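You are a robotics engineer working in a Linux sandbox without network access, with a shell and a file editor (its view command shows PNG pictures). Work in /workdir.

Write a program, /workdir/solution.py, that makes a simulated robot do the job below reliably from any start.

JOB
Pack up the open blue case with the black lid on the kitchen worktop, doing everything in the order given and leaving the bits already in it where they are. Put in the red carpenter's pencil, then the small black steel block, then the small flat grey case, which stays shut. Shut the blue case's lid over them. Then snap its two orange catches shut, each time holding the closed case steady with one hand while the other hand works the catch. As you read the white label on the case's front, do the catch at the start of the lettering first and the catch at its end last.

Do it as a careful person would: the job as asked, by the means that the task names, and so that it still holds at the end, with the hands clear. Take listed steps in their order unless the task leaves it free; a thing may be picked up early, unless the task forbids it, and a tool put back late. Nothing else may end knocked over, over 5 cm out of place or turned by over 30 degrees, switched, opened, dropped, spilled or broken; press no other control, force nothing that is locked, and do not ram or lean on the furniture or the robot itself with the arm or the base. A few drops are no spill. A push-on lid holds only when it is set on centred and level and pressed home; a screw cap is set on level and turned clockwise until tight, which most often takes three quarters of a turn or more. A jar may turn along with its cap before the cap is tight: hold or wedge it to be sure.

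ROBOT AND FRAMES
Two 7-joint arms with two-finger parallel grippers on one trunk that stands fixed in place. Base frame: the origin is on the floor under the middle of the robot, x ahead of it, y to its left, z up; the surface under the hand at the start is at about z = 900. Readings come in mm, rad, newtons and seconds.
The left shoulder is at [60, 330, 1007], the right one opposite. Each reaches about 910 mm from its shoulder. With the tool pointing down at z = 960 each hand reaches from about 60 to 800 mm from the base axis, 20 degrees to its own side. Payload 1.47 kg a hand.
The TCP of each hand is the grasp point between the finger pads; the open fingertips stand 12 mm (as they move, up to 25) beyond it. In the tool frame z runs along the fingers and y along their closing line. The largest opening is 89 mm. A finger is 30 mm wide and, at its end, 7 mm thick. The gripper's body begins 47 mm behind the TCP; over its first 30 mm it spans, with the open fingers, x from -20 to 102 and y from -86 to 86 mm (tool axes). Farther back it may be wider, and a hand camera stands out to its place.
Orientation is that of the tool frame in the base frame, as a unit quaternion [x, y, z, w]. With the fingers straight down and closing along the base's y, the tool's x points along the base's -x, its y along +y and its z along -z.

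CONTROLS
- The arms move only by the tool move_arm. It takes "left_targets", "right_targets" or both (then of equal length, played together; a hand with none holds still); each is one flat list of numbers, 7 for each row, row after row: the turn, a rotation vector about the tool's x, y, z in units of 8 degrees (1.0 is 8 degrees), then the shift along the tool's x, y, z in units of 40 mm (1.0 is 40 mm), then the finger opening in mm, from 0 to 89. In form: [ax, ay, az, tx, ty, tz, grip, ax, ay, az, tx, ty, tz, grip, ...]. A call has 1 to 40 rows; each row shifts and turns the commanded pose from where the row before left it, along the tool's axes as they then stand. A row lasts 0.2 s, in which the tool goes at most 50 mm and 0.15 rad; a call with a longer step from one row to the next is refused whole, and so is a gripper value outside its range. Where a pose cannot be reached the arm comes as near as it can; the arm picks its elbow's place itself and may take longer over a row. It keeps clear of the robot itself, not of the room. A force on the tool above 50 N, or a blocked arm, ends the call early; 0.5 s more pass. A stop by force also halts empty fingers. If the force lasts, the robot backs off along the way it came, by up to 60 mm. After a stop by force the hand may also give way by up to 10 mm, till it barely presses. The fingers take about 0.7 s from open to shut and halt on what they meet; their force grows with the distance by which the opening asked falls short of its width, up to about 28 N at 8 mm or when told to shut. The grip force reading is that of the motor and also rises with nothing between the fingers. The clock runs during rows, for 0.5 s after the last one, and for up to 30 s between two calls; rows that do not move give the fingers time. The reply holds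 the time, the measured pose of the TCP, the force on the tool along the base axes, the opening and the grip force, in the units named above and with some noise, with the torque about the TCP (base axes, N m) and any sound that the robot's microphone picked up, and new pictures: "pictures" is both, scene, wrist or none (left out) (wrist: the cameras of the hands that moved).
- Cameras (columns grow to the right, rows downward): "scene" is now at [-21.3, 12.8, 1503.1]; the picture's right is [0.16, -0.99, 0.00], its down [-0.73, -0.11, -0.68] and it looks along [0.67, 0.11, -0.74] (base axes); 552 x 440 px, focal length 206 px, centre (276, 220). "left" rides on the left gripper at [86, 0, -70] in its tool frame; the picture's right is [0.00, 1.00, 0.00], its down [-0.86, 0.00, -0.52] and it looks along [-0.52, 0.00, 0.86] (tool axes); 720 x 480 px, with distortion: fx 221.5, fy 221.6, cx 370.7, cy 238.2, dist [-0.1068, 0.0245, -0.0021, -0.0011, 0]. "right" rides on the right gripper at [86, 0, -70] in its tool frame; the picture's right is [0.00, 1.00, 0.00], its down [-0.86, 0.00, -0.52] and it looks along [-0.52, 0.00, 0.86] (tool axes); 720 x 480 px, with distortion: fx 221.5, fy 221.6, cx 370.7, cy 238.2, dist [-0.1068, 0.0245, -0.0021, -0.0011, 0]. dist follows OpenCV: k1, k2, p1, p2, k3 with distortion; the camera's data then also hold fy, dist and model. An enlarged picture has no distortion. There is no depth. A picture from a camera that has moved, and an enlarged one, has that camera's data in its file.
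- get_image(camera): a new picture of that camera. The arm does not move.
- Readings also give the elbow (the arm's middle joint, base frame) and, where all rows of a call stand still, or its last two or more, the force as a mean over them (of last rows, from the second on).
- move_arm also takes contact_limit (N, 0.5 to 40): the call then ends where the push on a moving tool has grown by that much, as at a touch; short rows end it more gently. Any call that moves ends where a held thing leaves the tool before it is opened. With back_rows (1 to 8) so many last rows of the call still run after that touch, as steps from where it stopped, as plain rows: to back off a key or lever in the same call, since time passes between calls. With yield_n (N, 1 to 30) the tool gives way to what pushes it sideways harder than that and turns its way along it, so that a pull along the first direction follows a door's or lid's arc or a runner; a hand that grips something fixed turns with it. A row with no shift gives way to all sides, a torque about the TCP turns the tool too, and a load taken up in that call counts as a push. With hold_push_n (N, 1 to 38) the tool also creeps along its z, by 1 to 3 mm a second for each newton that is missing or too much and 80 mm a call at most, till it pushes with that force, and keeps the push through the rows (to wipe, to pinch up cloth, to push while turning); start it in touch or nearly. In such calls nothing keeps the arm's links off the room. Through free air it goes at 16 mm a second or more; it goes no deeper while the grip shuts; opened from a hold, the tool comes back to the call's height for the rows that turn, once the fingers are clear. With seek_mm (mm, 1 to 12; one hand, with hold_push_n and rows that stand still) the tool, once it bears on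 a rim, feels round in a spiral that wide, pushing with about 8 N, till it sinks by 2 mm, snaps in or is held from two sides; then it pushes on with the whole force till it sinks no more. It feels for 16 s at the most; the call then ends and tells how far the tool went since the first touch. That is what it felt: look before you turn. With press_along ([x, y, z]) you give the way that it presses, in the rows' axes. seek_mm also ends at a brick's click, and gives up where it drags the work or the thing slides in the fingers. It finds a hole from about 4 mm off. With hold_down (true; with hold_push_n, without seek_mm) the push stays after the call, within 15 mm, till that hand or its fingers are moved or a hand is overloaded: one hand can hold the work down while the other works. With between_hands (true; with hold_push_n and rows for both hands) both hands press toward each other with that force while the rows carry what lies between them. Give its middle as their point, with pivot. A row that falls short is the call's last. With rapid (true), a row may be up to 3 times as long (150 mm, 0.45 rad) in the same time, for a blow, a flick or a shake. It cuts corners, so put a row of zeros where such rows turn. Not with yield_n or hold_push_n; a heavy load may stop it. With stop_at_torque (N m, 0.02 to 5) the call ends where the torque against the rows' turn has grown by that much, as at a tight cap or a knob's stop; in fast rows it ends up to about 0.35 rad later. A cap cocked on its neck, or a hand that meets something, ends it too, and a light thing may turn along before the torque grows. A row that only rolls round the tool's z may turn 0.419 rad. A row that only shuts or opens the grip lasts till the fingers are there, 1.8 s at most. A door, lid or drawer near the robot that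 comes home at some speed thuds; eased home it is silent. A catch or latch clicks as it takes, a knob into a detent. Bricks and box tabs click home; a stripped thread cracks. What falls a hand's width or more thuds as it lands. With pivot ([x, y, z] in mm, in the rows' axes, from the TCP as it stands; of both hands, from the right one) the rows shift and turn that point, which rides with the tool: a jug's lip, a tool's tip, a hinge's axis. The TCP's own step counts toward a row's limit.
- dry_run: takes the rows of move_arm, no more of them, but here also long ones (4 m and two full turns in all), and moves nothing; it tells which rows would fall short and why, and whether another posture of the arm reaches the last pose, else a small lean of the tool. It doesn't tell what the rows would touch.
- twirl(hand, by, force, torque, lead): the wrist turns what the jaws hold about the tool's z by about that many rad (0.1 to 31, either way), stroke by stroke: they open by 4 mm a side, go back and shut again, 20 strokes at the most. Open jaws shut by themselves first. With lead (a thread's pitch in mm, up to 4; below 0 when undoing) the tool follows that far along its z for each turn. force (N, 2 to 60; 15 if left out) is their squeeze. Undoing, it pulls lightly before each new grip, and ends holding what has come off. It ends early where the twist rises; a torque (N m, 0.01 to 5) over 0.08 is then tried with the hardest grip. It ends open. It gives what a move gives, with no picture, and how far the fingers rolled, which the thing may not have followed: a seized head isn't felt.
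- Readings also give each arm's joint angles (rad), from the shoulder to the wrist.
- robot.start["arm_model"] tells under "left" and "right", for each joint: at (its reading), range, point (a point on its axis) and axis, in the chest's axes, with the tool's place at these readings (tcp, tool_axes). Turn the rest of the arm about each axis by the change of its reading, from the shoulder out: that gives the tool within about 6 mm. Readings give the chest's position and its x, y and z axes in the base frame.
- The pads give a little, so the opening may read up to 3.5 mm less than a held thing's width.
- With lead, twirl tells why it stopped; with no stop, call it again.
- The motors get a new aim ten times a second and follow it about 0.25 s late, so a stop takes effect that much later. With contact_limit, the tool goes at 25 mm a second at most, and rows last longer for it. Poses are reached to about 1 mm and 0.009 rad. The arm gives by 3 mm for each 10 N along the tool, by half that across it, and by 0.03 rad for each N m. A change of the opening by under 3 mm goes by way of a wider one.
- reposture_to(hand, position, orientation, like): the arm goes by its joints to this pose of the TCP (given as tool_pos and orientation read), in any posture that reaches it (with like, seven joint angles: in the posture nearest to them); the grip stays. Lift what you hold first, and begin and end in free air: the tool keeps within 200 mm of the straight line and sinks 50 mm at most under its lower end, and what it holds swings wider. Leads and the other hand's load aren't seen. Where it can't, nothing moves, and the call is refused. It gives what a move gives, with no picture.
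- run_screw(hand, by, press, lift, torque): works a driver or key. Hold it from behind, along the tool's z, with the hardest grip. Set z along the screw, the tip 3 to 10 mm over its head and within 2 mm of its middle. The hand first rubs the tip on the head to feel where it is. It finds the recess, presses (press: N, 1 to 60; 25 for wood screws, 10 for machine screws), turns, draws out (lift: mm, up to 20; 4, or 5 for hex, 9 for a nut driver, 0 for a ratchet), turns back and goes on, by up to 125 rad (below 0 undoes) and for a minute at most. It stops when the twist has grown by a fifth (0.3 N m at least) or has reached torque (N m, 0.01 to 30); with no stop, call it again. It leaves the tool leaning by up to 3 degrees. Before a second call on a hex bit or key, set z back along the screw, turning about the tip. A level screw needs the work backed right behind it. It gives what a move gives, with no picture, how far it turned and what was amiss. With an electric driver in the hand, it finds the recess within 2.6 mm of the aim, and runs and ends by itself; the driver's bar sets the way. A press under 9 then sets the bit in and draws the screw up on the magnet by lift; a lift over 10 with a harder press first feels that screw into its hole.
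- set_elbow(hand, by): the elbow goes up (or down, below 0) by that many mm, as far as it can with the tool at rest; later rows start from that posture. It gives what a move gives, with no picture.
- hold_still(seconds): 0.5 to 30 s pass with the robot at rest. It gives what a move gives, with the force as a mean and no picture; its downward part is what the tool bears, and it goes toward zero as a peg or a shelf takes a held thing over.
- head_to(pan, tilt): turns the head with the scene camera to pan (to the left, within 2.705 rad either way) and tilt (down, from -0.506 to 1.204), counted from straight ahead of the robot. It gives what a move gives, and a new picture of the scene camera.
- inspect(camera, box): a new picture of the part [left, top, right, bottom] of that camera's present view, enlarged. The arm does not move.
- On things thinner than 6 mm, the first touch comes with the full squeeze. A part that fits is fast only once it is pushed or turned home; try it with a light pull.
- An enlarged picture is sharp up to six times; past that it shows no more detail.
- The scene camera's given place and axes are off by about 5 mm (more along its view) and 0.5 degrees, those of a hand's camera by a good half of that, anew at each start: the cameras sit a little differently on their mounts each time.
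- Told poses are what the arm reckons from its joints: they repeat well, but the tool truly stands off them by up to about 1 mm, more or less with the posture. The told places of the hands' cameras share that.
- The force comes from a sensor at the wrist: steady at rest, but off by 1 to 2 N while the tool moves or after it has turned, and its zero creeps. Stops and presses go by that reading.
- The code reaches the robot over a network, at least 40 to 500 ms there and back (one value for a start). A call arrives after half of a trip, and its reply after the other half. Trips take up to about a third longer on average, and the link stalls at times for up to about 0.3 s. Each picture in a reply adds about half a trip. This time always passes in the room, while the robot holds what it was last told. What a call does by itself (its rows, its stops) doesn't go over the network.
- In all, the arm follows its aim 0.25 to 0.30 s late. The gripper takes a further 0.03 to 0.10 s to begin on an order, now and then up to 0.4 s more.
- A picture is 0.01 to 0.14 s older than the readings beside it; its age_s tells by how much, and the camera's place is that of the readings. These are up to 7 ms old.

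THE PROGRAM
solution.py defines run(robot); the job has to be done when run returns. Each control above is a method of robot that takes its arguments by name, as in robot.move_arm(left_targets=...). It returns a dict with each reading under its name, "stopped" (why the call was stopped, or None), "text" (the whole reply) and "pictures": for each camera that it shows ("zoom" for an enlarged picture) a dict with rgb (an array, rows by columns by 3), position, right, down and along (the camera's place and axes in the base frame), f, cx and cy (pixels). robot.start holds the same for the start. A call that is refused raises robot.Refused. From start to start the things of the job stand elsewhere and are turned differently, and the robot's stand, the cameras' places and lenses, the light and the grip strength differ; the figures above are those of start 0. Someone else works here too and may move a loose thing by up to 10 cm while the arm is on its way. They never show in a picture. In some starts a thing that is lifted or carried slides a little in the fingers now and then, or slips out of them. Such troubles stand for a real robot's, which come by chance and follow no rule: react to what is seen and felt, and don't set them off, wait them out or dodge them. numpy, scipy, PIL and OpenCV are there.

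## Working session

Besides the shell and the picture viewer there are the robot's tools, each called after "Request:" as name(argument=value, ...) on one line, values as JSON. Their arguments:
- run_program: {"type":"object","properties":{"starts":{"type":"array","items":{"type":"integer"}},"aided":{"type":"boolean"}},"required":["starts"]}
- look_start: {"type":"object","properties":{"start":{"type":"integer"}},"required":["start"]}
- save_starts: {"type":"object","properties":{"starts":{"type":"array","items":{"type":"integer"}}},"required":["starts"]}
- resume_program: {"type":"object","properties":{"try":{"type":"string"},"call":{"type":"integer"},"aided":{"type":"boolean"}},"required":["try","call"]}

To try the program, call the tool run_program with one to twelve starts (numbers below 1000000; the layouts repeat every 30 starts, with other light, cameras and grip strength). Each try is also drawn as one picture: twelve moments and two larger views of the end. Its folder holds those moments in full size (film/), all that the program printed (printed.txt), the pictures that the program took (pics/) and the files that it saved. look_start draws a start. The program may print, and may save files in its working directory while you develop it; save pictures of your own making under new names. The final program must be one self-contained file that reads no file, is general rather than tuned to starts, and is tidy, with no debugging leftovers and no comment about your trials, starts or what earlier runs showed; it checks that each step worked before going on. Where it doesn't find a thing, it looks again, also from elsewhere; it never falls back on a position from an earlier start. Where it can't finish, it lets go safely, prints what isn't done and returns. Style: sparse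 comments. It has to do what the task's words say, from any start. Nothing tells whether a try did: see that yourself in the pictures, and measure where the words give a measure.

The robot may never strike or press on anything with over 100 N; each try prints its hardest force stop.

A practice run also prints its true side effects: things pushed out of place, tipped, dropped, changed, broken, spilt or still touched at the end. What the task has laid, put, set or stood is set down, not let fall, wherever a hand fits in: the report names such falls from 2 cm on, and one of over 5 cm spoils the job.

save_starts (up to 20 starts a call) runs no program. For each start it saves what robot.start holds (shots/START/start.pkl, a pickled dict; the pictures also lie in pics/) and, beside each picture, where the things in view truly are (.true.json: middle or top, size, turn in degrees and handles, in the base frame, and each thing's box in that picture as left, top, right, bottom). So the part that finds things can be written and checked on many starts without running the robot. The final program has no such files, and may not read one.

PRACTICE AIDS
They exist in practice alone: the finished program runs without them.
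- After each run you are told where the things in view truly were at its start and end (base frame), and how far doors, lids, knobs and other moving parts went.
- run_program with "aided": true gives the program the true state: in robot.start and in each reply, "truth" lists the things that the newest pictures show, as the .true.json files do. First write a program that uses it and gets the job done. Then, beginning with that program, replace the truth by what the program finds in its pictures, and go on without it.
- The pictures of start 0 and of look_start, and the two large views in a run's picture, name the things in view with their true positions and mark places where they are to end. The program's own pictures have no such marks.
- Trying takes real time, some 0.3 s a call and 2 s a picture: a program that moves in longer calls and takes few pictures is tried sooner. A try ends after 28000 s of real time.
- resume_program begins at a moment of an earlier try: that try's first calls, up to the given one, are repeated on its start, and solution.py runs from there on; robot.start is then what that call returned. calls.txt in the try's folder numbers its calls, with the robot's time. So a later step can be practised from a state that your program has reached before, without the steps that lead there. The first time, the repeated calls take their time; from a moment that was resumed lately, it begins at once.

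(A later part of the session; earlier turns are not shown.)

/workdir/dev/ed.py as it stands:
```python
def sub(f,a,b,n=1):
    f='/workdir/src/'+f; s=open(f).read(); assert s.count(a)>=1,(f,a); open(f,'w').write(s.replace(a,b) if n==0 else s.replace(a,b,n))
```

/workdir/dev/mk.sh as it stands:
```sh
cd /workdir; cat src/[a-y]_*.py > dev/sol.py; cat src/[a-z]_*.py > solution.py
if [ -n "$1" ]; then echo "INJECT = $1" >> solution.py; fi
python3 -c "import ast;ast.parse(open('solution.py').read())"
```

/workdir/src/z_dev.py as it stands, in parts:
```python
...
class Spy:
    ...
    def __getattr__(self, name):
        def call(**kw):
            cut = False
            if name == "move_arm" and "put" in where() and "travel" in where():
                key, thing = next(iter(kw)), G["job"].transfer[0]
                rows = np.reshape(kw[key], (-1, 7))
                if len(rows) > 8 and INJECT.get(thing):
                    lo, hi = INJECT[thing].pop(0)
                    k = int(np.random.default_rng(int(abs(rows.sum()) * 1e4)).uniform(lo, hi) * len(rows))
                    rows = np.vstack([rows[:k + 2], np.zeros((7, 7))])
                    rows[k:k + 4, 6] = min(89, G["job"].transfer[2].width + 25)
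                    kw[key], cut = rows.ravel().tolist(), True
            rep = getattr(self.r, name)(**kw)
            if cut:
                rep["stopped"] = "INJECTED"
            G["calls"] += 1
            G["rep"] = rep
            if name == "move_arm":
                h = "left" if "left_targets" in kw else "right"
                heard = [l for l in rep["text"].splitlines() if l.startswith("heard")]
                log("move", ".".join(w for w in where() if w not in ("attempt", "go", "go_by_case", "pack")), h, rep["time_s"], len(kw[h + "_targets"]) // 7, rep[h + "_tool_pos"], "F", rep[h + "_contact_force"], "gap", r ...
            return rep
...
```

View /workdir/dev/m.png

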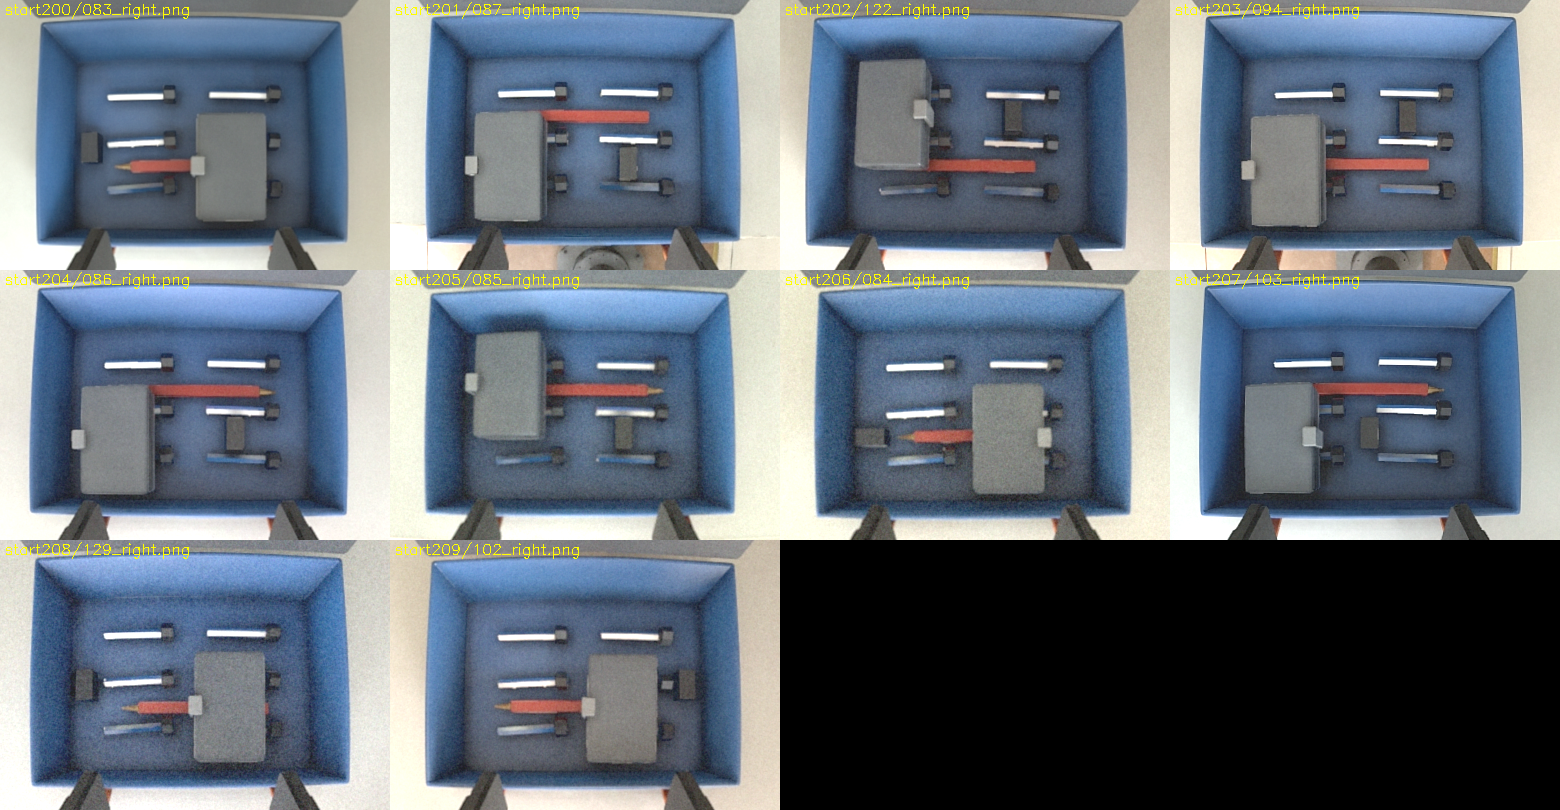

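```bash
cd /workdir/dev; export OMP_NUM_THREADS=1; python3 - <<'EOF'
import glob,cv2,numpy as np
ims=[];seen=set()
for f in sorted(glob.glob('../runs/*/label.png')):
    s=int(f.split('start')[1].split('/')[0])%30
    if s in seen: continue
    seen.add(s); im=cv2.resize(cv2.imread(f),(390,195),interpolation=cv2.INTER_AREA); cv2.putText(im,str(s),(4,14),0,.5,(0,255,255)); ims.append(im)
ims+=[ims[0]*0]*(-len(ims)%4)
cv2.imwrite('m.png',np.vstack([np.hstack(ims[i:i+4]) for i in range(0,len(ims),4)]))
EOF
grep -h "heard" ../runs/01[6-9]_*/log.txt | grep -v INJECTED | awk '{for(i=1;i<=NF;i++) if($i=="heard:") print $3,$(i+1)}' | sort | uniq -c; for s in 202 208 209; do ls ../runs/020_start$s | tr '\n' ' '; done; grep -n -v -E "(move_arm|get_image)$" ../runs/020_start202/calls.txt | cut -c1-150 | head
```

```text
     22 snap click
calls.txt film film.png pics printed.txt solution.py calls.txt film film.png pics printed.txt solution.py calls.txt film film.png pics printed.txt solution.py 
```

View /workdir/dev/m.png

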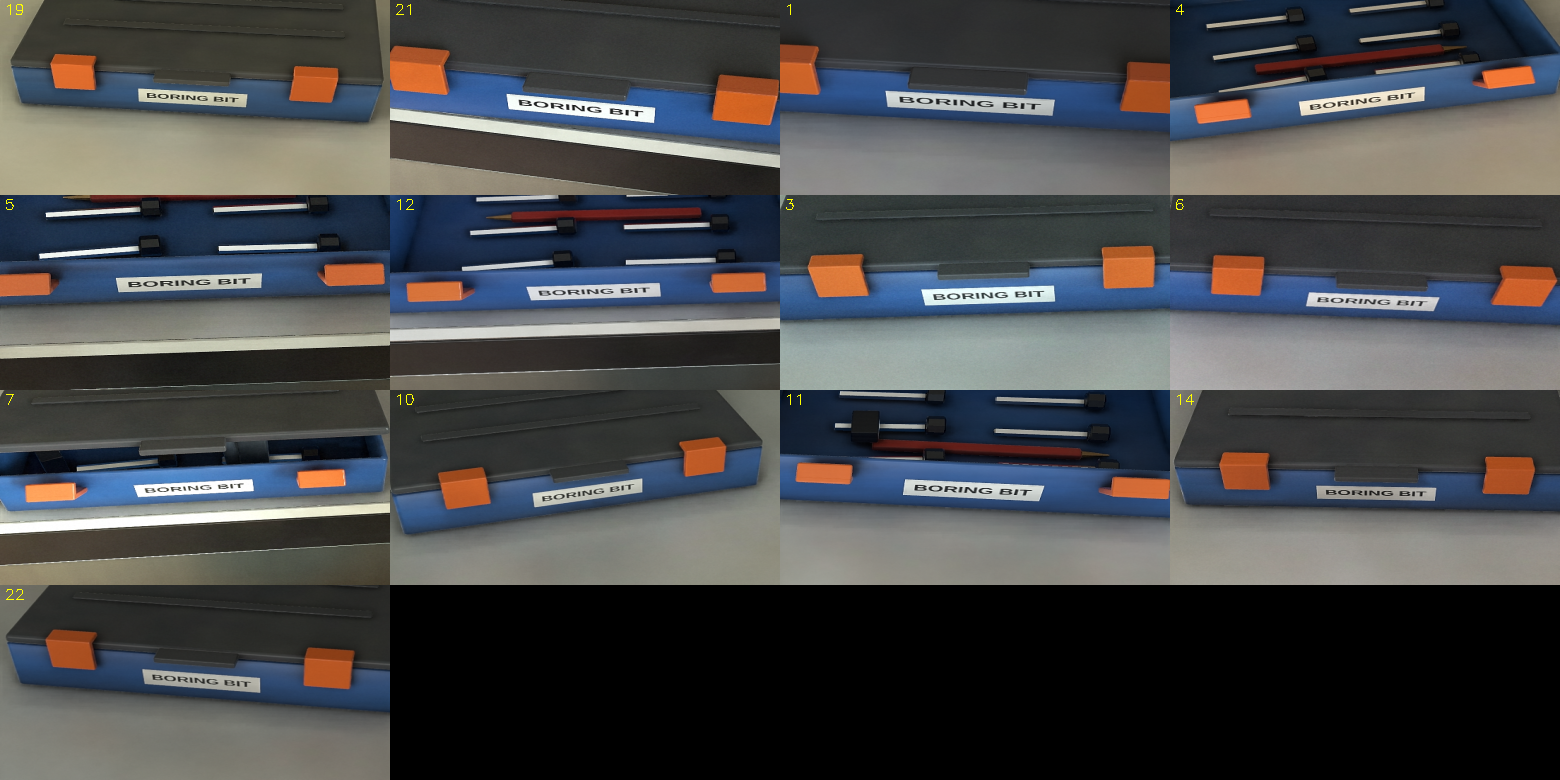

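```bash
cd /workdir/dev; python3 - <<'EOF'
import sys; sys.path.insert(0,'.')
from ed import sub
sub('z_dev.py','* len(rows))\n','* min(len(rows), 31))\n')
EOF
sh mk.sh '{"steel block": [(0.1,0.75)]}'
```

```text
(no output)
```

Request:
run_program(starts=[300,301,302,303,304,305,308,309,310,311,312,313], aided=true)

```text
start 300: the program ran to its end; ended at 413 s after 189 calls; force stops 0; side effects: none; picture: runs/021_start300/film.png
truly, at the start (base frame, mm): carpenter pencil middle [325.0, 335.0, 904.0], turned 93.0 degrees; boring bit case top [540.0, 102.0, 905.0], turned -90.0 degrees; steel spacer middle [475.0, -271.0, 909.0], turned 170.0 degrees; driver bit case middle [532.0, -122.0, 911.0], turned 97.0 degrees; boring bit case lid middle [662.0, 102.0, 1085.0], turned to 95.0 degrees (shut 0.0, open 105.0); boring bit case middle [540.0, 102.0, 935.0], turned -90.0 degrees; left case catch middle [408.0, 198.0, 966.0], turned to 45.0 degrees (shut 0.0, open 80.0); right case catch middle [408.0, 6.0, 966.0], turned to 45.0 degrees (shut 0.0, open 80.0); screw clamp middle [599.0, 338.0, 1471.0], turned -90.0 degrees; work glove middle [643.0, -199.0, 1463.0]; driver bit case lid middle [532.0, -122.0, 929.0], turned to -0.0 degrees (shut 0.0, open 105.0)
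truly, at the end (base frame, mm): boring bit case lid middle [540.0, 102.0, 977.0], turned to -0.0 degrees (shut 0.0, open 105.0); boring bit case middle [541.0, 102.0, 935.0], turned -90.0 degrees; left case catch middle [427.0, 198.0, 973.0], turned to 0.0 degrees (shut 0.0, open 80.0); right case catch middle [427.0, 6.0, 973.0], turned to 0.1 degrees (shut 0.0, open 80.0); screw clamp middle [599.0, 338.0, 1471.0], turned -90.0 degrees; clamp pad middle [629.0, 338.0, 1455.0], slid to 0.1 (shut -12.0, open 8.0); clamp arm middle [591.0, 338.0, 1499.0], slid to 0.0 (shut -31.0, open 55.0); screw clamp middle [599.0, 692.0, 1476.0], turned -90.0 degrees
truly, parts that move: boring bit case lid turns from 0 (shut) to 105 (open) degrees: 95 at the start, -0 to 95.1 on the way, -0 at the end; left case catch turns from 0 (shut) to 80 (open) degrees: 45 at the start, 0 to 45.2 on the way, 0 at the end; right case catch turns from 0 (shut) to 80 (open) degrees: 45 at the start, 0.1 to 45.3 on the way, 0.1 at the end; driver bit case lid turns from 0 (shut) to 105 (open) degrees: -0 at the start, -0 to -0 on the way, -0 at the end; driver bit case catch turns from 0 (shut) to 80 (open) degrees: -0 at the start, -0 to 0.1 on the way, -0 at the end; clamp pad slides from -12 (shut) to 8 (open) mm: 0.1 at the start, 0.1 to 0.1 on the way, 0.1 at the end; clamp arm slides from -31 (shut) to 55 (open) mm: 0 at the start, 0 to 0 on the way, 0 at the end
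71 the right hand was stopped: INJECTED
103 the right hand was stopped: stopped in row 7 (right hand): the held thing left the tool; the commanded pose is now the measured one
188 The case is packed and latched.

start 301: the program ran to its end; ended at 302 s after 120 calls; force stops 0; side effects: none; picture: runs/021_start301/film.png
truly, at the start (base frame, mm): carpenter pencil middle [616.0, 377.0, 904.0], turned -13.0 degrees; boring bit case top [455.0, 7.0, 905.0], turned -93.0 degrees; steel spacer middle [446.0, -367.0, 909.0], turned 22.0 degrees; driver bit case middle [480.0, -220.0, 911.0], turned -90.0 degrees; boring bit case lid middle [577.0, 0.0, 1085.0], turned to 95.0 degrees (shut 0.0, open 105.0); boring bit case middle [455.0, 7.0, 935.0], turned -93.0 degrees; left case catch middle [329.0, 111.0, 966.0], turned to 45.0 degrees (shut 0.0, open 80.0); right case catch middle [318.0, -81.0, 966.0], turned to 45.0 degrees (shut 0.0, open 80.0); screw clamp middle [599.0, 338.0, 1471.0], turned -90.0 degrees; boring bit middle [396.0, -50.0, 916.0], turned -95.0 degrees; boring bit middle [404.0, 69.0, 916.0], turned -89.0 degrees; driver bit case catch middle [443.0, -220.0, 928.0], turned to -0.0 degrees (shut 0.0, open 80.0); boring bit middle [451.0, -53.0, 916.0], turned -95.0 degrees; boring bit middle [458.0, 65.0, 916.0], turned -92.0 degrees; driver bit case lid middle [480.0, -220.0, 929.0], turned to -0.0 degrees (shut 0.0, open 105.0)
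truly, at the end (base frame, mm): boring bit case lid middle [455.0, 7.0, 977.0], turned to -0.0 degrees (shut 0.0, open 105.0); boring bit case middle [456.0, 7.0, 935.0], turned -93.0 degrees; left case catch middle [348.0, 110.0, 973.0], turned to -0.0 degrees (shut 0.0, open 80.0); right case catch middle [337.0, -82.0, 973.0], turned to 0.0 degrees (shut 0.0, open 80.0); screw clamp middle [599.0, 338.0, 1471.0], turned -90.0 degrees
truly, parts that move: boring bit case lid turns from 0 (shut) to 105 (open) degrees: 95 at the start, -0 to 95.1 on the way, -0 at the end; left case catch turns from 0 (shut) to 80 (open) degrees: 45 at the start, 0 to 45.2 on the way, -0 at the end; right case catch turns from 0 (shut) to 80 (open) degrees: 45 at the start, 0 to 45.3 on the way, 0 at the end; driver bit case catch turns from 0 (shut) to 80 (open) degrees: -0 at the start, -0 to -0 on the way, -0 at the end; driver bit case lid turns from 0 (shut) to 105 (open) degrees: -0 at the start, -0 to -0 on the way, -0 at the end; dishwasher start button slides from 0 (shut) to 4 (open) mm: -0 at the start, -0 to -0 on the way, -0 at the end
39 the right hand was stopped: INJECTED
119 The case is packed and latched.

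start 302: the program ran to its end; ended at 412 s after 194 calls; force stops 0; side effects: none; picture: runs/021_start302/film.png
truly, at the start (base frame, mm): carpenter pencil middle [417.0, 170.0, 904.0], turned -69.0 degrees; boring bit case top [603.0, 62.0, 905.0], turned -91.0 degrees; steel spacer middle [355.0, -100.0, 909.0], turned -58.0 degrees; driver bit case middle [600.0, -183.0, 911.0], turned -90.0 degrees; boring bit case lid middle [725.0, 59.0, 1085.0], turned to 95.0 degrees (shut 0.0, open 105.0); boring bit case middle [603.0, 62.0, 935.0], turned -91.0 degrees; left case catch middle [473.0, 161.0, 966.0], turned to 45.0 degrees (shut 0.0, open 80.0); right case catch middle [469.0, -31.0, 966.0], turned to 45.0 degrees (shut 0.0, open 80.0); work glove middle [693.0, -199.0, 1463.0]
truly, at the end (base frame, mm): boring bit case lid middle [603.0, 62.0, 977.0], turned to -0.0 degrees (shut 0.0, open 105.0); boring bit case middle [604.0, 62.0, 935.0], turned -91.0 degrees; left case catch middle [492.0, 161.0, 973.0], turned to -0.0 degrees (shut 0.0, open 80.0); right case catch middle [488.0, -31.0, 973.0], turned to 0.0 degrees (shut 0.0, open 80.0); screw clamp middle [649.0, 338.0, 1471.0], turned -90.0 degrees; clamp pad middle [679.0, 338.0, 1455.0], slid to 0.1 (shut -12.0, open 8.0); clamp arm middle [641.0, 338.0, 1499.0], slid to 0.0 (shut -31.0, open 55.0)
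truly, parts that move: boring bit case lid turns from 0 (shut) to 105 (open) degrees: 95 at the start, -0 to 95.1 on the way, -0 at the end; left case catch turns from 0 (shut) to 80 (open) degrees: 45 at the start, 0 to 45.2 on the way, -0 at the end; right case catch turns from 0 (shut) to 80 (open) degrees: 45 at the start, 0 to 45.2 on the way, 0 at the end; driver bit case catch turns from 0 (shut) to 80 (open) degrees: -0 at the start, -0 to -0 on the way, -0 at the end; driver bit case lid turns from 0 (shut) to 105 (open) degrees: -0 at the start, -0 to -0 on the way, -0 at the end; dishwasher start button slides from 0 (shut) to 4 (open) mm: -0 at the start, -0 to -0 on the way, -0 at the end; clamp pad slides from -12 (shut) to 8 (open) mm: 0.1 at the start, 0.1 to 0.1 on the way, 0.1 at the end; clamp arm slides from -31 (shut) to 55 (open) mm: 0 at the start, 0 to 0 on the way, 0 at the end
37 the right hand was stopped: INJECTED
51 the right hand was stopped: stopped in row 7 (right hand): the held thing left the tool; the commanded pose is now the measured one
65 the right hand was stopped: stopped in row 7 (right hand): the held thing left the tool; the commanded pose is now the measured one
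79 the right hand was stopped: stopped in row 7 (right hand): the held thing left the tool; the commanded pose is now the measured one
93 the right hand was stopped: stopped in row 13 (right hand): the held thing left the tool; the commanded pose is now the measured one
193 The case is packed and latched.

start 303: the program ran to its end; ended at 330 s after 144 calls; force stops 0; side effects: none; picture: runs/021_start303/film.png
truly, at the start (base frame, mm): carpenter pencil middle [458.0, 313.0, 904.0], turned -42.0 degrees; boring bit case top [658.0, 50.0, 905.0], turned -90.0 degrees; steel spacer middle [455.0, -405.0, 909.0], turned 46.0 degrees; driver bit case middle [623.0, -231.0, 911.0], turned 75.0 degrees; boring bit case lid middle [780.0, 50.0, 1085.0], turned to 95.0 degrees (shut 0.0, open 105.0); boring bit case middle [658.0, 50.0, 935.0], turned -90.0 degrees; left case catch middle [526.0, 146.0, 966.0], turned to 45.0 degrees (shut 0.0, open 80.0); right case catch middle [526.0, -46.0, 966.0], turned to 45.0 degrees (shut 0.0, open 80.0); screw clamp middle [649.0, 338.0, 1471.0], turned -90.0 degrees; work glove middle [693.0, -199.0, 1463.0]
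truly, at the end (base frame, mm): boring bit case lid middle [658.0, 50.0, 977.0], turned to -0.0 degrees (shut 0.0, open 105.0); boring bit case middle [659.0, 50.0, 935.0], turned -90.0 degrees; left case catch middle [545.0, 146.0, 973.0], turned to -0.0 degrees (shut 0.0, open 80.0); right case catch middle [545.0, -46.0, 973.0], turned to 0.0 degrees (shut 0.0, open 80.0); screw clamp middle [649.0, 338.0, 1471.0], turned -90.0 degrees; clamp pad middle [679.0, 338.0, 1455.0], slid to 0.1 (shut -12.0, open 8.0); clamp arm middle [641.0, 338.0, 1499.0], slid to 0.0 (shut -31.0, open 55.0)
truly, parts that move: boring bit case lid turns from 0 (shut) to 105 (open) degrees: 95 at the start, -0 to 95.1 on the way, -0 at the end; left case catch turns from 0 (shut) to 80 (open) degrees: 45 at the start, 0 to 45.2 on the way, -0 at the end; right case catch turns from 0 (shut) to 80 (open) degrees: 45 at the start, 0 to 45.3 on the way, 0 at the end; driver bit case lid turns from 0 (shut) to 105 (open) degrees: -0 at the start, -0 to -0 on the way, -0 at the end; driver bit case catch turns from 0 (shut) to 80 (open) degrees: -0 at the start, -0 to -0 on the way, -0 at the end; dishwasher start button slides from 0 (shut) to 4 (open) mm: -0 at the start, -0 to -0 on the way, -0 at the end; clamp pad slides from -12 (shut) to 8 (open) mm: 0.1 at the start, 0.1 to 0.1 on the way, 0.1 at the end; clamp arm slides from -31 (shut) to 55 (open) mm: 0 at the start, 0 to 0 on the way, 0 at the end
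43 the right hand was stopped: INJECTED
143 The case is packed and latched.

start 304: the program ran to its end; ended at 325 s after 138 calls; force stops 0; side effects: none; picture: runs/021_start304/film.png
truly, at the start (base frame, mm): carpenter pencil middle [684.0, 214.0, 904.0], turned -13.0 degrees; boring bit case top [540.0, -96.0, 905.0], turned -90.0 degrees; steel spacer middle [431.0, -479.0, 909.0], turned -162.0 degrees; driver bit case middle [503.0, -374.0, 911.0], turned 94.0 degrees; boring bit case lid middle [662.0, -96.0, 1085.0], turned to 95.0 degrees (shut 0.0, open 105.0); boring bit case middle [540.0, -96.0, 935.0], turned -90.0 degrees; left case catch middle [408.0, 0.0, 966.0], turned to 45.0 degrees (shut 0.0, open 80.0); right case catch middle [408.0, -192.0, 966.0], turned to 45.0 degrees (shut 0.0, open 80.0); screw clamp middle [599.0, 338.0, 1471.0], turned -90.0 degrees; work glove middle [643.0, -199.0, 1463.0]; clamp arm middle [591.0, 338.0, 1499.0], slid to 0.0 (shut -31.0, open 55.0); clamp pad middle [629.0, 338.0, 1455.0], slid to 0.1 (shut -12.0, open 8.0)
truly, at the end (base frame, mm): boring bit case lid middle [540.0, -96.0, 977.0], turned to -0.0 degrees (shut 0.0, open 105.0); boring bit case middle [541.0, -96.0, 935.0], turned -90.0 degrees; left case catch middle [427.0, 0.0, 973.0], turned to -0.0 degrees (shut 0.0, open 80.0); right case catch middle [427.0, -192.0, 973.0], turned to 0.0 degrees (shut 0.0, open 80.0); screw clamp middle [599.0, 338.0, 1471.0], turned -90.0 degrees; clamp pad middle [629.0, 338.0, 1455.0], slid to 0.1 (shut -12.0, open 8.0); clamp arm middle [591.0, 338.0, 1499.0], slid to 0.0 (shut -31.0, open 55.0)
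truly, parts that move: boring bit case lid turns from 0 (shut) to 105 (open) degrees: 95 at the start, -0 to 95.1 on the way, -0 at the end; left case catch turns from 0 (shut) to 80 (open) degrees: 45 at the start, 0 to 45.2 on the way, -0 at the end; right case catch turns from 0 (shut) to 80 (open) degrees: 45 at the start, 0 to 45.3 on the way, 0 at the end; clamp arm slides from -31 (shut) to 55 (open) mm: 0 at the start, 0 to 0 on the way, 0 at the end; clamp pad slides from -12 (shut) to 8 (open) mm: 0.1 at the start, 0.1 to 0.1 on the way, 0.1 at the end; driver bit case lid turns from 0 (shut) to 105 (open) degrees: -0 at the start, -0 to -0 on the way, -0 at the end; driver bit case catch turns from 0 (shut) to 80 (open) degrees: -0 at the start, -0 to -0 on the way, -0 at the end
38 the right hand was stopped: INJECTED
137 The case is packed and latched.

start 305: the program ran to its end; ended at 471 s after 202 calls; force stops 0; side effects: none; picture: runs/021_start305/film.png
truly, at the start (base frame, mm): carpenter pencil middle [403.0, 272.0, 904.0], turned 164.0 degrees; boring bit case top [472.0, 0.0, 905.0], turned -90.0 degrees; steel spacer middle [444.0, -371.0, 909.0], turned -19.0 degrees; driver bit case middle [482.0, -270.0, 911.0], turned -90.0 degrees; boring bit case lid middle [594.0, 0.0, 1085.0], turned to 95.0 degrees (shut 0.0, open 105.0); boring bit case middle [472.0, 0.0, 935.0], turned -90.0 degrees; left case catch middle [340.0, 96.0, 966.0], turned to 45.0 degrees (shut 0.0, open 80.0); right case catch middle [340.0, -96.0, 966.0], turned to 45.0 degrees (shut 0.0, open 80.0); boring bit middle [417.0, 59.0, 916.0], turned -86.0 degrees; boring bit middle [416.0, -61.0, 916.0], turned -92.0 degrees; driver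 bit case catch middle [445.0, -270.0, 928.0], turned to -0.0 degrees (shut 0.0, open 80.0); boring bit middle [472.0, 59.0, 916.0], turned -88.0 degrees
truly, at the end (base frame, mm): carpenter pencil middle [438.0, 5.0, 909.0], turned 88.0 degrees; boring bit case top [472.0, 0.0, 905.0], turned -90.0 degrees; steel spacer middle [453.0, -46.0, 914.0], turned 91.0 degrees; driver bit case middle [482.0, -270.0, 911.0], turned -90.0 degrees; boring bit case lid middle [594.0, 0.0, 1085.0], turned to 95.1 degrees (shut 0.0, open 105.0); boring bit case middle [472.0, 0.0, 935.0], turned -90.0 degrees; left case catch middle [340.0, 96.0, 966.0], turned to 45.0 degrees (shut 0.0, open 80.0); right case catch middle [340.0, -96.0, 966.0], turned to 45.0 degrees (shut 0.0, open 80.0); driver bit case catch middle [445.0, -270.0, 928.0], turned to -0.0 degrees (shut 0.0, open 80.0); driver bit case lid middle [482.0, -270.0, 929.0], turned to -0.0 degrees (shut 0.0, open 105.0); screw clamp middle [649.0, 288.0, 1471.0], turned -90.0 degrees; boring bit middle [416.0, -61.0, 916.0], turned -92.0 degrees; boring bit middle [476.0, -60.0, 915.0], turned -92.0 degrees; clamp pad middle [678.0, 288.0, 1455.0], slid to 0.1 (shut -12.0, open 8.0); boring bit middle [528.0, -62.0, 916.0], turned -91.0 degrees; boring bit middle [417.0, 59.0, 916.0], turned -86.0 degrees
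truly, parts that move: boring bit case lid turns from 0 (shut) to 105 (open) degrees: 95 at the start, 95 to 95.1 on the way, 95.1 at the end; left case catch turns from 0 (shut) to 80 (open) degrees: 45 at the start, 45 to 45 on the way, 45 at the end; right case catch turns from 0 (shut) to 80 (open) degrees: 45 at the start, 45 to 45 on the way, 45 at the end; driver bit case catch turns from 0 (shut) to 80 (open) degrees: -0 at the start, -0 to -0 on the way, -0 at the end; driver bit case lid turns from 0 (shut) to 105 (open) degrees: -0 at the start, -0 to -0 on the way, -0 at the end; clamp pad slides from -12 (shut) to 8 (open) mm: 0.1 at the start, 0.1 to 0.1 on the way, 0.1 at the end
37 the right hand was stopped: INJECTED
75 the steel block was not found
110 the steel block was not found
144 the steel block was not found
178 the steel block was not found
184 the steel block was not where it had been seen
200 the steel block was not where it had been seen
201 Not done: put in the steel block, put in the grey case, shut the lid, snap the left catch, snap the right catch

start 308: the program ran to its end; ended at 332 s after 157 calls; force stops 0; side effects: none; picture: runs/021_start308/film.png
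truly, at the start (base frame, mm): carpenter pencil middle [586.0, 332.0, 904.0], turned 49.0 degrees; boring bit case top [512.0, -107.0, 905.0], turned -93.0 degrees; steel spacer middle [361.0, -257.0, 909.0], turned -66.0 degrees; driver bit case middle [532.0, -375.0, 911.0], turned -101.0 degrees; boring bit case lid middle [634.0, -114.0, 1085.0], turned to 95.0 degrees (shut 0.0, open 105.0); boring bit case middle [512.0, -107.0, 935.0], turned -93.0 degrees; left case catch middle [386.0, -3.0, 966.0], turned to 45.0 degrees (shut 0.0, open 80.0); right case catch middle [375.0, -195.0, 966.0], turned to 45.0 degrees (shut 0.0, open 80.0); work glove middle [643.0, -198.0, 1463.0]; screw clamp middle [599.0, 338.0, 1471.0], turned -90.0 degrees; boring bit middle [461.0, -45.0, 916.0], turned -89.0 degrees
truly, at the end (base frame, mm): boring bit case lid middle [512.0, -107.0, 977.0], turned to -0.0 degrees (shut 0.0, open 105.0); boring bit case middle [513.0, -107.0, 935.0], turned -93.0 degrees; left case catch middle [405.0, -4.0, 973.0], turned to -0.0 degrees (shut 0.0, open 80.0); right case catch middle [394.0, -196.0, 973.0], turned to 0.1 degrees (shut 0.0, open 80.0); screw clamp middle [599.0, 338.0, 1471.0], turned -90.0 degrees; clamp pad middle [628.0, 338.0, 1455.0], slid to 0.1 (shut -12.0, open 8.0); clamp arm middle [591.0, 338.0, 1499.0], slid to 0.0 (shut -31.0, open 55.0); screw clamp middle [599.0, 692.0, 1476.0], turned -90.0 degrees
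truly, parts that move: boring bit case lid turns from 0 (shut) to 105 (open) degrees: 95 at the start, -0 to 95.1 on the way, -0 at the end; left case catch turns from 0 (shut) to 80 (open) degrees: 45 at the start, 0 to 45.2 on the way, -0 at the end; right case catch turns from 0 (shut) to 80 (open) degrees: 45 at the start, 0.1 to 45.2 on the way, 0.1 at the end; driver bit case catch turns from 0 (shut) to 80 (open) degrees: -0 at the start, -0 to -0 on the way, -0 at the end; driver bit case lid turns from 0 (shut) to 105 (open) degrees: -0 at the start, -0 to -0 on the way, -0 at the end; clamp pad slides from -12 (shut) to 8 (open) mm: 0.1 at the start, 0.1 to 0.1 on the way, 0.1 at the end; clamp arm slides from -31 (shut) to 55 (open) mm: 0 at the start, 0 to 0 on the way, 0 at the end
58 the right hand was stopped: INJECTED
156 The case is packed and latched.

start 309: the program ran to its end; ended at 391 s after 163 calls; force stops 0; side effects: none; picture: runs/021_start309/film.png
truly, at the start (base frame, mm): carpenter pencil middle [577.0, 269.0, 904.0], turned 14.0 degrees; boring bit case top [693.0, -27.0, 905.0], turned -84.0 degrees; steel spacer middle [509.0, -350.0, 909.0], turned 118.0 degrees; driver bit case middle [654.0, -332.0, 911.0], turned 113.0 degrees; boring bit case lid middle [815.0, -14.0, 1085.0], turned to 95.0 degrees (shut 0.0, open 105.0); boring bit case middle [693.0, -27.0, 935.0], turned -84.0 degrees; left case catch middle [552.0, 54.0, 966.0], turned to 45.0 degrees (shut 0.0, open 80.0); right case catch middle [572.0, -137.0, 966.0], turned to 45.0 degrees (shut 0.0, open 80.0)
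truly, at the end (base frame, mm): boring bit case lid middle [693.0, -28.0, 977.0], turned to -0.0 degrees (shut 0.0, open 105.0); boring bit case middle [694.0, -27.0, 935.0], turned -84.0 degrees; left case catch middle [570.0, 56.0, 973.0], turned to -0.0 degrees (shut 0.0, open 80.0); right case catch middle [591.0, -135.0, 973.0], turned to 0.0 degrees (shut 0.0, open 80.0); screw clamp middle [699.0, 288.0, 1471.0], turned -90.0 degrees
truly, parts that move: boring bit case lid turns from 0 (shut) to 105 (open) degrees: 95 at the start, -0 to 95.1 on the way, -0 at the end; left case catch turns from 0 (shut) to 80 (open) degrees: 45 at the start, 0 to 45.2 on the way, -0 at the end; right case catch turns from 0 (shut) to 80 (open) degrees: 45 at the start, 0 to 45.3 on the way, 0 at the end; driver bit case lid turns from 0 (shut) to 105 (open) degrees: -0 at the start, -0 to -0 on the way, -0 at the end; driver bit case catch turns from 0 (shut) to 80 (open) degrees: -0 at the start, -0 to -0 on the way, -0 at the end; clamp arm slides from -31 (shut) to 55 (open) mm: 0 at the start, 0 to 0 on the way, 0 at the end
47 the right hand was stopped: INJECTED
61 the right hand was stopped: stopped in row 8 (right hand): the held thing left the tool; the commanded pose is now the measured one
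162 The case is packed and latched.

start 310: the program ran to its end; ended at 357 s after 136 calls; force stops 0; side effects: none; picture: runs/021_start310/film.png
truly, at the start (base frame, mm): carpenter pencil middle [707.0, 164.0, 904.0], turned 152.0 degrees; boring bit case top [640.0, -135.0, 905.0], turned -90.0 degrees; steel spacer middle [450.0, -485.0, 909.0], turned 106.0 degrees; driver bit case middle [629.0, -416.0, 911.0], turned -106.0 degrees; boring bit case lid middle [762.0, -135.0, 1085.0], turned to 95.0 degrees (shut 0.0, open 105.0); boring bit case middle [640.0, -135.0, 935.0], turned -90.0 degrees; left case catch middle [508.0, -39.0, 966.0], turned to 45.0 degrees (shut 0.0, open 80.0); right case catch middle [508.0, -231.0, 966.0], turned to 45.0 degrees (shut 0.0, open 80.0)
truly, at the end (base frame, mm): boring bit case lid middle [640.0, -135.0, 977.0], turned to -0.0 degrees (shut 0.0, open 105.0); boring bit case middle [641.0, -135.0, 935.0], turned -90.0 degrees; left case catch middle [527.0, -39.0, 973.0], turned to -0.0 degrees (shut 0.0, open 80.0); right case catch middle [527.0, -231.0, 973.0], turned to 0.0 degrees (shut 0.0, open 80.0); screw clamp middle [699.0, 288.0, 1471.0], turned -90.0 degrees
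truly, parts that move: boring bit case lid turns from 0 (shut) to 105 (open) degrees: 95 at the start, -0 to 95.1 on the way, -0 at the end; left case catch turns from 0 (shut) to 80 (open) degrees: 45 at the start, 0 to 45.2 on the way, -0 at the end; right case catch turns from 0 (shut) to 80 (open) degrees: 45 at the start, 0 to 45.3 on the way, 0 at the end; driver bit case catch turns from 0 (shut) to 80 (open) degrees: -0 at the start, -0 to -0 on the way, -0 at the end; driver bit case lid turns from 0 (shut) to 105 (open) degrees: -0 at the start, -0 to -0 on the way, -0 at the end
38 the right hand was stopped: INJECTED
135 The case is packed and latched.

start 311: the program ran to its end; ended at 403 s after 167 calls; force stops 0; side effects: none; picture: runs/021_start311/film.png
truly, at the start (base frame, mm): carpenter pencil middle [481.0, 286.0, 904.0], turned -41.0 degrees; boring bit case top [590.0, -57.0, 905.0], turned -90.0 degrees; steel spacer middle [692.0, -296.0, 909.0], turned 122.0 degrees; driver bit case middle [619.0, -279.0, 911.0], turned -86.0 degrees; boring bit case lid middle [712.0, -57.0, 1085.0], turned to 95.0 degrees (shut 0.0, open 105.0); boring bit case middle [590.0, -57.0, 935.0], turned -90.0 degrees; left case catch middle [458.0, 39.0, 966.0], turned to 45.0 degrees (shut 0.0, open 80.0); right case catch middle [458.0, -153.0, 966.0], turned to 45.0 degrees (shut 0.0, open 80.0); screw clamp middle [649.0, 288.0, 1471.0], turned -90.0 degrees
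truly, at the end (base frame, mm): boring bit case lid middle [590.0, -57.0, 977.0], turned to -0.0 degrees (shut 0.0, open 105.0); boring bit case middle [591.0, -57.0, 935.0], turned -90.0 degrees; left case catch middle [477.0, 39.0, 973.0], turned to -0.0 degrees (shut 0.0, open 80.0); right case catch middle [477.0, -153.0, 973.0], turned to 0.0 degrees (shut 0.0, open 80.0); screw clamp middle [649.0, 288.0, 1471.0], turned -90.0 degrees; screw clamp middle [649.0, 642.0, 1476.0], turned -90.0 degrees; dishwasher start button middle [343.0, -208.0, 780.0], slid to -0.0 (shut 0.0, open 4.0); clamp pad middle [678.0, 288.0, 1455.0], slid to 0.1 (shut -12.0, open 8.0); clamp arm middle [641.0, 288.0, 1499.0], slid to 0.0 (shut -31.0, open 55.0)
truly, parts that move: boring bit case lid turns from 0 (shut) to 105 (open) degrees: 95 at the start, -0 to 95.1 on the way, -0 at the end; left case catch turns from 0 (shut) to 80 (open) degrees: 45 at the start, 0 to 45.2 on the way, -0 at the end; right case catch turns from 0 (shut) to 80 (open) degrees: 45 at the start, 0 to 45.3 on the way, 0 at the end; driver bit case catch turns from 0 (shut) to 80 (open) degrees: -0 at the start, -0 to -0 on the way, -0 at the end; driver bit case lid turns from 0 (shut) to 105 (open) degrees: -0 at the start, -0 to -0 on the way, -0 at the end; dishwasher start button slides from 0 (shut) to 4 (open) mm: -0 at the start, -0 to -0 on the way, -0 at the end; clamp pad slides from -12 (shut) to 8 (open) mm: 0.1 at the start, 0.1 to 0.1 on the way, 0.1 at the end; clamp arm slides from -31 (shut) to 55 (open) mm: 0 at the start, 0 to 0 on the way, 0 at the end
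54 the right hand was stopped: INJECTED
69 the right hand was stopped: stopped in row 1 (right hand): the held thing left the tool; the commanded pose is now the measured one
166 The case is packed and latched.

start 312: the program ran to its end; ended at 369 s after 136 calls; force stops 0; side effects: none; picture: runs/021_start312/film.png
truly, at the start (base frame, mm): carpenter pencil middle [536.0, 337.0, 904.0], turned 148.0 degrees; boring bit case top [498.0, 50.0, 905.0], turned -90.0 degrees; steel spacer middle [472.0, -287.0, 909.0], turned -121.0 degrees; driver bit case middle [481.0, -179.0, 911.0], turned 61.0 degrees; boring bit case lid middle [620.0, 50.0, 1085.0], turned to 95.0 degrees (shut 0.0, open 105.0); boring bit case middle [498.0, 50.0, 935.0], turned -90.0 degrees; left case catch middle [366.0, 146.0, 966.0], turned to 45.0 degrees (shut 0.0, open 80.0); right case catch middle [366.0, -46.0, 966.0], turned to 45.0 degrees (shut 0.0, open 80.0); boring bit middle [442.0, -11.0, 916.0], turned -92.0 degrees; driver bit case lid middle [481.0, -179.0, 929.0], turned to -0.0 degrees (shut 0.0, open 105.0); boring bit middle [443.0, 109.0, 916.0], turned -86.0 degrees
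truly, at the end (base frame, mm): carpenter pencil middle [469.0, 50.0, 909.0], turned 89.0 degrees; boring bit case top [498.0, 50.0, 905.0], turned -90.0 degrees; steel spacer middle [494.0, -171.0, 953.0], turned 158.0 degrees; driver bit case middle [481.0, -176.0, 911.0], turned 62.0 degrees; boring bit case lid middle [620.0, 50.0, 1085.0], turned to 95.1 degrees (shut 0.0, open 105.0); boring bit case middle [498.0, 50.0, 935.0], turned -90.0 degrees; left case catch middle [366.0, 146.0, 966.0], turned to 45.0 degrees (shut 0.0, open 80.0); right case catch middle [366.0, -46.0, 966.0], turned to 45.0 degrees (shut 0.0, open 80.0); driver bit case catch middle [514.0, -193.0, 928.0], turned to -0.0 degrees (shut 0.0, open 80.0); driver bit case lid middle [481.0, -176.0, 929.0], turned to -0.0 degrees (shut 0.0, open 105.0); boring bit middle [443.0, 109.0, 916.0], turned -86.0 degrees; screw clamp middle [699.0, 338.0, 1471.0], turned -90.0 degrees; boring bit middle [498.0, 109.0, 916.0], turned -88.0 degrees; boring bit middle [553.0, 109.0, 916.0], turned -91.0 degrees
truly, parts that move: boring bit case lid turns from 0 (shut) to 105 (open) degrees: 95 at the start, 95 to 95.1 on the way, 95.1 at the end; left case catch turns from 0 (shut) to 80 (open) degrees: 45 at the start, 45 to 45 on the way, 45 at the end; right case catch turns from 0 (shut) to 80 (open) degrees: 45 at the start, 45 to 45 on the way, 45 at the end; driver bit case lid turns from 0 (shut) to 105 (open) degrees: -0 at the start, -0 to -0 on the way, -0 at the end; driver bit case catch turns from 0 (shut) to 80 (open) degrees: -0 at the start, -0 to 0.1 on the way, -0 at the end
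38 the right hand was stopped: INJECTED
52 the fingers missed the steel block
68 the fingers missed the steel block
81 the fingers missed the steel block
97 the fingers missed the steel block
110 the fingers missed the steel block
131 the fingers missed the steel block
135 Not done: put in the steel block, put in the grey case, shut the lid, snap the left catch, snap the right catch

start 313: the program ran to its end; ended at 335 s after 152 calls; force stops 0; side effects: none; picture: runs/021_start313/film.png
truly, at the start (base frame, mm): carpenter pencil middle [597.0, 342.0, 904.0], turned -2.0 degrees; boring bit case top [454.0, 50.0, 905.0], turned -90.0 degrees; steel spacer middle [563.0, -256.0, 909.0], turned 54.0 degrees; driver bit case middle [423.0, -296.0, 911.0], turned 73.0 degrees; boring bit case lid middle [576.0, 50.0, 1085.0], turned to 95.0 degrees (shut 0.0, open 105.0); boring bit case middle [454.0, 50.0, 935.0], turned -90.0 degrees; left case catch middle [322.0, 146.0, 966.0], turned to 45.0 degrees (shut 0.0, open 80.0); right case catch middle [322.0, -46.0, 966.0], turned to 45.0 degrees (shut 0.0, open 80.0); work glove middle [643.0, -199.0, 1463.0]; boring bit middle [398.0, -11.0, 916.0], turned -92.0 degrees; boring bit middle [399.0, 109.0, 916.0], turned -86.0 degrees; boring bit middle [454.0, -10.0, 916.0], turned -92.0 degrees; driver bit case lid middle [423.0, -296.0, 929.0], turned to -0.0 degrees (shut 0.0, open 105.0); boring bit middle [454.0, 109.0, 916.0], turned -88.0 degrees
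truly, at the end (base frame, mm): boring bit case lid middle [454.0, 50.0, 977.0], turned to -0.0 degrees (shut 0.0, open 105.0); boring bit case middle [456.0, 50.0, 935.0], turned -90.0 degrees; left case catch middle [342.0, 146.0, 973.0], turned to -0.0 degrees (shut 0.0, open 80.0); right case catch middle [341.0, -46.0, 973.0], turned to 0.1 degrees (shut 0.0, open 80.0); screw clamp middle [599.0, 338.0, 1471.0], turned -90.0 degrees; clamp pad middle [629.0, 338.0, 1455.0], slid to 0.1 (shut -12.0, open 8.0); clamp arm middle [591.0, 338.0, 1499.0], slid to 0.0 (shut -31.0, open 55.0)
truly, parts that move: boring bit case lid turns from 0 (shut) to 105 (open) degrees: 95 at the start, -0 to 95.1 on the way, -0 at the end; left case catch turns from 0 (shut) to 80 (open) degrees: 45 at the start, 0 to 45.2 on the way, -0 at the end; right case catch turns from 0 (shut) to 80 (open) degrees: 45 at the start, 0.1 to 45.3 on the way, 0.1 at the end; driver bit case lid turns from 0 (shut) to 105 (open) degrees: -0 at the start, -0 to -0 on the way, -0 at the end; driver bit case catch turns from 0 (shut) to 80 (open) degrees: -0 at the start, -0 to -0 on the way, -0 at the end; dishwasher start button slides from 0 (shut) to 4 (open) mm: -0 at the start, -0 to -0 on the way, -0 at the end; clamp pad slides from -12 (shut) to 8 (open) mm: 0.1 at the start, 0.1 to 0.1 on the way, 0.1 at the end; clamp arm slides from -31 (shut) to 55 (open) mm: 0 at the start, 0 to 0 on the way, 0 at the end
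39 the right hand was stopped: INJECTED
151 The case is packed and latched.
```

```bash
cd /workdir; grep -E "held thing|^[0-9]+ inside|plan |move take" runs/021_start302/log.txt | grep -v PRINT | sed 's/| q.*//' | cut -c1-125 | awk '$1>=30 && $1<=112'; grep -h "held thing" runs/021_start3{00,09,11}/log.txt -B3 | grep -v PRINT | sed 's/| q.*//' | cut -c1-125; cd dev; export OMP_NUM_THREADS=1; python3 h2.py '021_*'
```

```text
31 plan steel block [355.3 -99.3 909. ] 125 right (3, 0, 0, 22, 2) 20.9 7.2 3.0
33 move take right 89.6 14 [354.7, -99.5, 932.2] F [-0.2, 0.4, 0.2] gap 56.7  
34 move take right 90.8 3 [355.3, -99.4, 926.4] F [-0.3, -0.1, 0.0] gap 56.7  
35 move take right 92.3 2 [355.2, -99.3, 926.5] F [0.0, -0.2, 0.4] gap 35.1  
36 move take right 94.3 7 [355.9, -99.4, 1031.8] F [0.2, 0.0, -0.1] gap 35.1  
43 plan steel block [374.8 -98.6 909. ] 113 right (3, 0, 8, 22, 2) 27.1 6.7 5.0
46 plan steel block [375.6 -98.2 909. ] 107 right (3, 0, 8, 22, 2) 25.6 6.7 5.0
48 move take right 118.8 13 [372.9, -98.4, 933.8] F [0.0, 0.0, 0.3] gap 56.7  
49 move take right 120.0 3 [373.6, -98.4, 928.5] F [-0.3, 0.1, -0.2] gap 56.7  
50 move take right 121.4 2 [373.1, -99.2, 928.9] F [0.1, 0.1, 0.1] gap 34.8  
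51 move take right 123.4 7 [374.6, -98.5, 1009.5] F [0.3, -0.4, 1.0] gap 0.0 STOP stopped in row 7 (right hand): the held thi
57 plan steel block [ 377.3 -102.3  909. ] 114 right (3, 0, 8, 22, 2) 26.6 6.7 5.0
60 plan steel block [ 376.3 -102.9  909. ] 119 right (3, 0, 8, 22, 2) 27.8 6.7 5.0
62 move take right 143.8 14 [373.4, -104.9, 933.3] F [0.1, -0.1, -0.1] gap 56.7  
63 move take right 145.0 3 [375.3, -103.8, 928.4] F [0.3, 0.0, -0.3] gap 56.7  
64 move take right 146.5 2 [375.2, -103.8, 928.4] F [-0.1, 0.1, 0.1] gap 34.8  
65 move take right 148.5 7 [374.1, -104.1, 1010.4] F [-0.7, -0.2, 0.0] gap 0.0 STOP stopped in row 7 (right hand): the held t
71 plan steel block [ 388.8 -104.4  909. ] 169 right (3, 0, 0, 22, 2) 35.4 6.7 3.0
74 plan steel block [ 386.7 -104.3  909. ] 173 right (1, 0, 0, 22, 2) 33.1 6.7 3.0
76 move take right 176.2 13 [386.7, -104.6, 931.6] F [0.1, -0.1, 0.0] gap 56.7  
77 move take right 177.4 3 [386.8, -104.6, 927.1] F [-0.1, 0.0, 0.1] gap 56.7  
78 move take right 179.2 2 [386.8, -104.6, 927.1] F [0.2, 0.1, 0.2] gap 35.1  
79 move take right 181.8 7 [387.0, -104.3, 1031.7] F [0.0, 0.0, 0.4] gap 0.0 STOP stopped in row 7 (right hand): the held thi
85 plan steel block [ 374.1 -103.   909. ] 169 right (3, 0, 0, 22, 2) 41.2 6.7 3.0
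88 plan steel block [ 373.1 -103.1  909. ] 169 right (3, 0, 0, 22, 2) 41.7 6.7 3.0
89 move take right 205.2 13 [373.5, -102.7, 932.2] F [0.1, -0.3, 0.3] gap 56.7  
90 move take right 206.4 3 [373.3, -103.3, 926.5] F [0.0, -0.4, 0.1] gap 56.7  
91 move take right 207.9 2 [373.2, -103.2, 926.5] F [0.0, -0.2, 0.2] gap 34.8  
92 move take right 209.9 7 [372.9, -102.8, 1031.9] F [0.1, -0.3, -0.5] gap 34.8  
93 move put.arrive.travel right 213.3 33 [472.2, -90.1, 1032.2] F [0.6, 0.4, 0.3] gap 0.0 heard: thud STOP stopped in row 13 
99 plan steel block [448.6 -94.9 909. ] 144 right (3, 0, 8, 22, 2) 13.9 6.7 5.0
102 plan steel block [447.7 -95.  909. ] 145 right (3, 0, 8, 22, 2) 14.0 6.7 5.0
104 move take right 234.3 13 [445.7, -98.2, 933.8] F [0.0, -0.1, 0.3] gap 56.7  
105 move take right 235.6 3 [445.9, -97.1, 928.2] F [-0.1, -0.2, -0.1] gap 56.7  
106 move take right 237.0 2 [446.2, -97.0, 928.5] F [0.1, -0.4, -0.1] gap 34.8  
107 move take right 239.0 7 [446.0, -96.4, 1032.9] F [-0.3, -0.1, -0.5] gap 34.8  
100 move take right 226.8 13 [536.7, -126.3, 937.6] F [-0.1, -0.2, 0.0] gap 88.8  
101 move take right 228.3 4 [536.9, -125.2, 930.6] F [0.0, 0.0, -0.2] gap 88.8  
102 move take right 229.8 2 [537.1, -125.1, 930.9] F [0.0, 0.4, 0.1] gap 75.7  
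103 move take right 232.3 7 [537.5, -125.4, 1036.1] F [0.2, -0.2, -0.3] gap 0.0 STOP stopped in row 7 (right hand): the held 
--
58 move take right 154.1 13 [506.4, -234.7, 933.1] F [0.6, 0.1, 0.1] gap 56.4  
59 move take right 155.8 4 [507.8, -235.0, 925.8] F [0.0, 0.3, -0.1] gap 56.4  
60 move take right 157.8 2 [507.8, -235.1, 925.5] F [-0.1, 0.0, 0.2] gap 35.2  
61 move take right 160.1 8 [507.0, -234.9, 1008.7] F [0.0, -0.1, 1.1] gap 0.0 STOP stopped in row 8 (right hand): the held th
--
67 move take right 180.0 2 [715.1, -319.5, 928.4] F [-0.1, -0.1, -0.1] gap 35.1  
68 move take right 182.2 7 [715.0, -319.5, 1032.3] F [0.0, -0.2, -0.5] gap 29.3 heard: thud  
68 route right [ 715.  -319.5 1032.3] [ 565.  -319.5 1032.3] [ 584.5   59.2 1033.1] 0.3s
69 move put.arrive.travel right 183.6 25 [714.6, -320.4, 1031.6] F [-0.8, -0.7, -0.8] gap 0.0 STOP stopped in row 1 (right ha
021_300 0.85L35e1 | 021_301 0.74L33e2 | 021_302 0.98L36e1 | 021_303 *-0.00 0.74L36e2 | 021_304 1.17L37e1 | 021_305 !!*-0.00 !!*-0.00 !!*-0.00 !!*-0.00 | 021_308 *-0.00 1.09L36e2 | 021_309 0.92L36e0 | 021_310 1.05L36e2 | 021_311 1.49L39e3 | 021_312 | 021_313 1.08L40e2 | 
```

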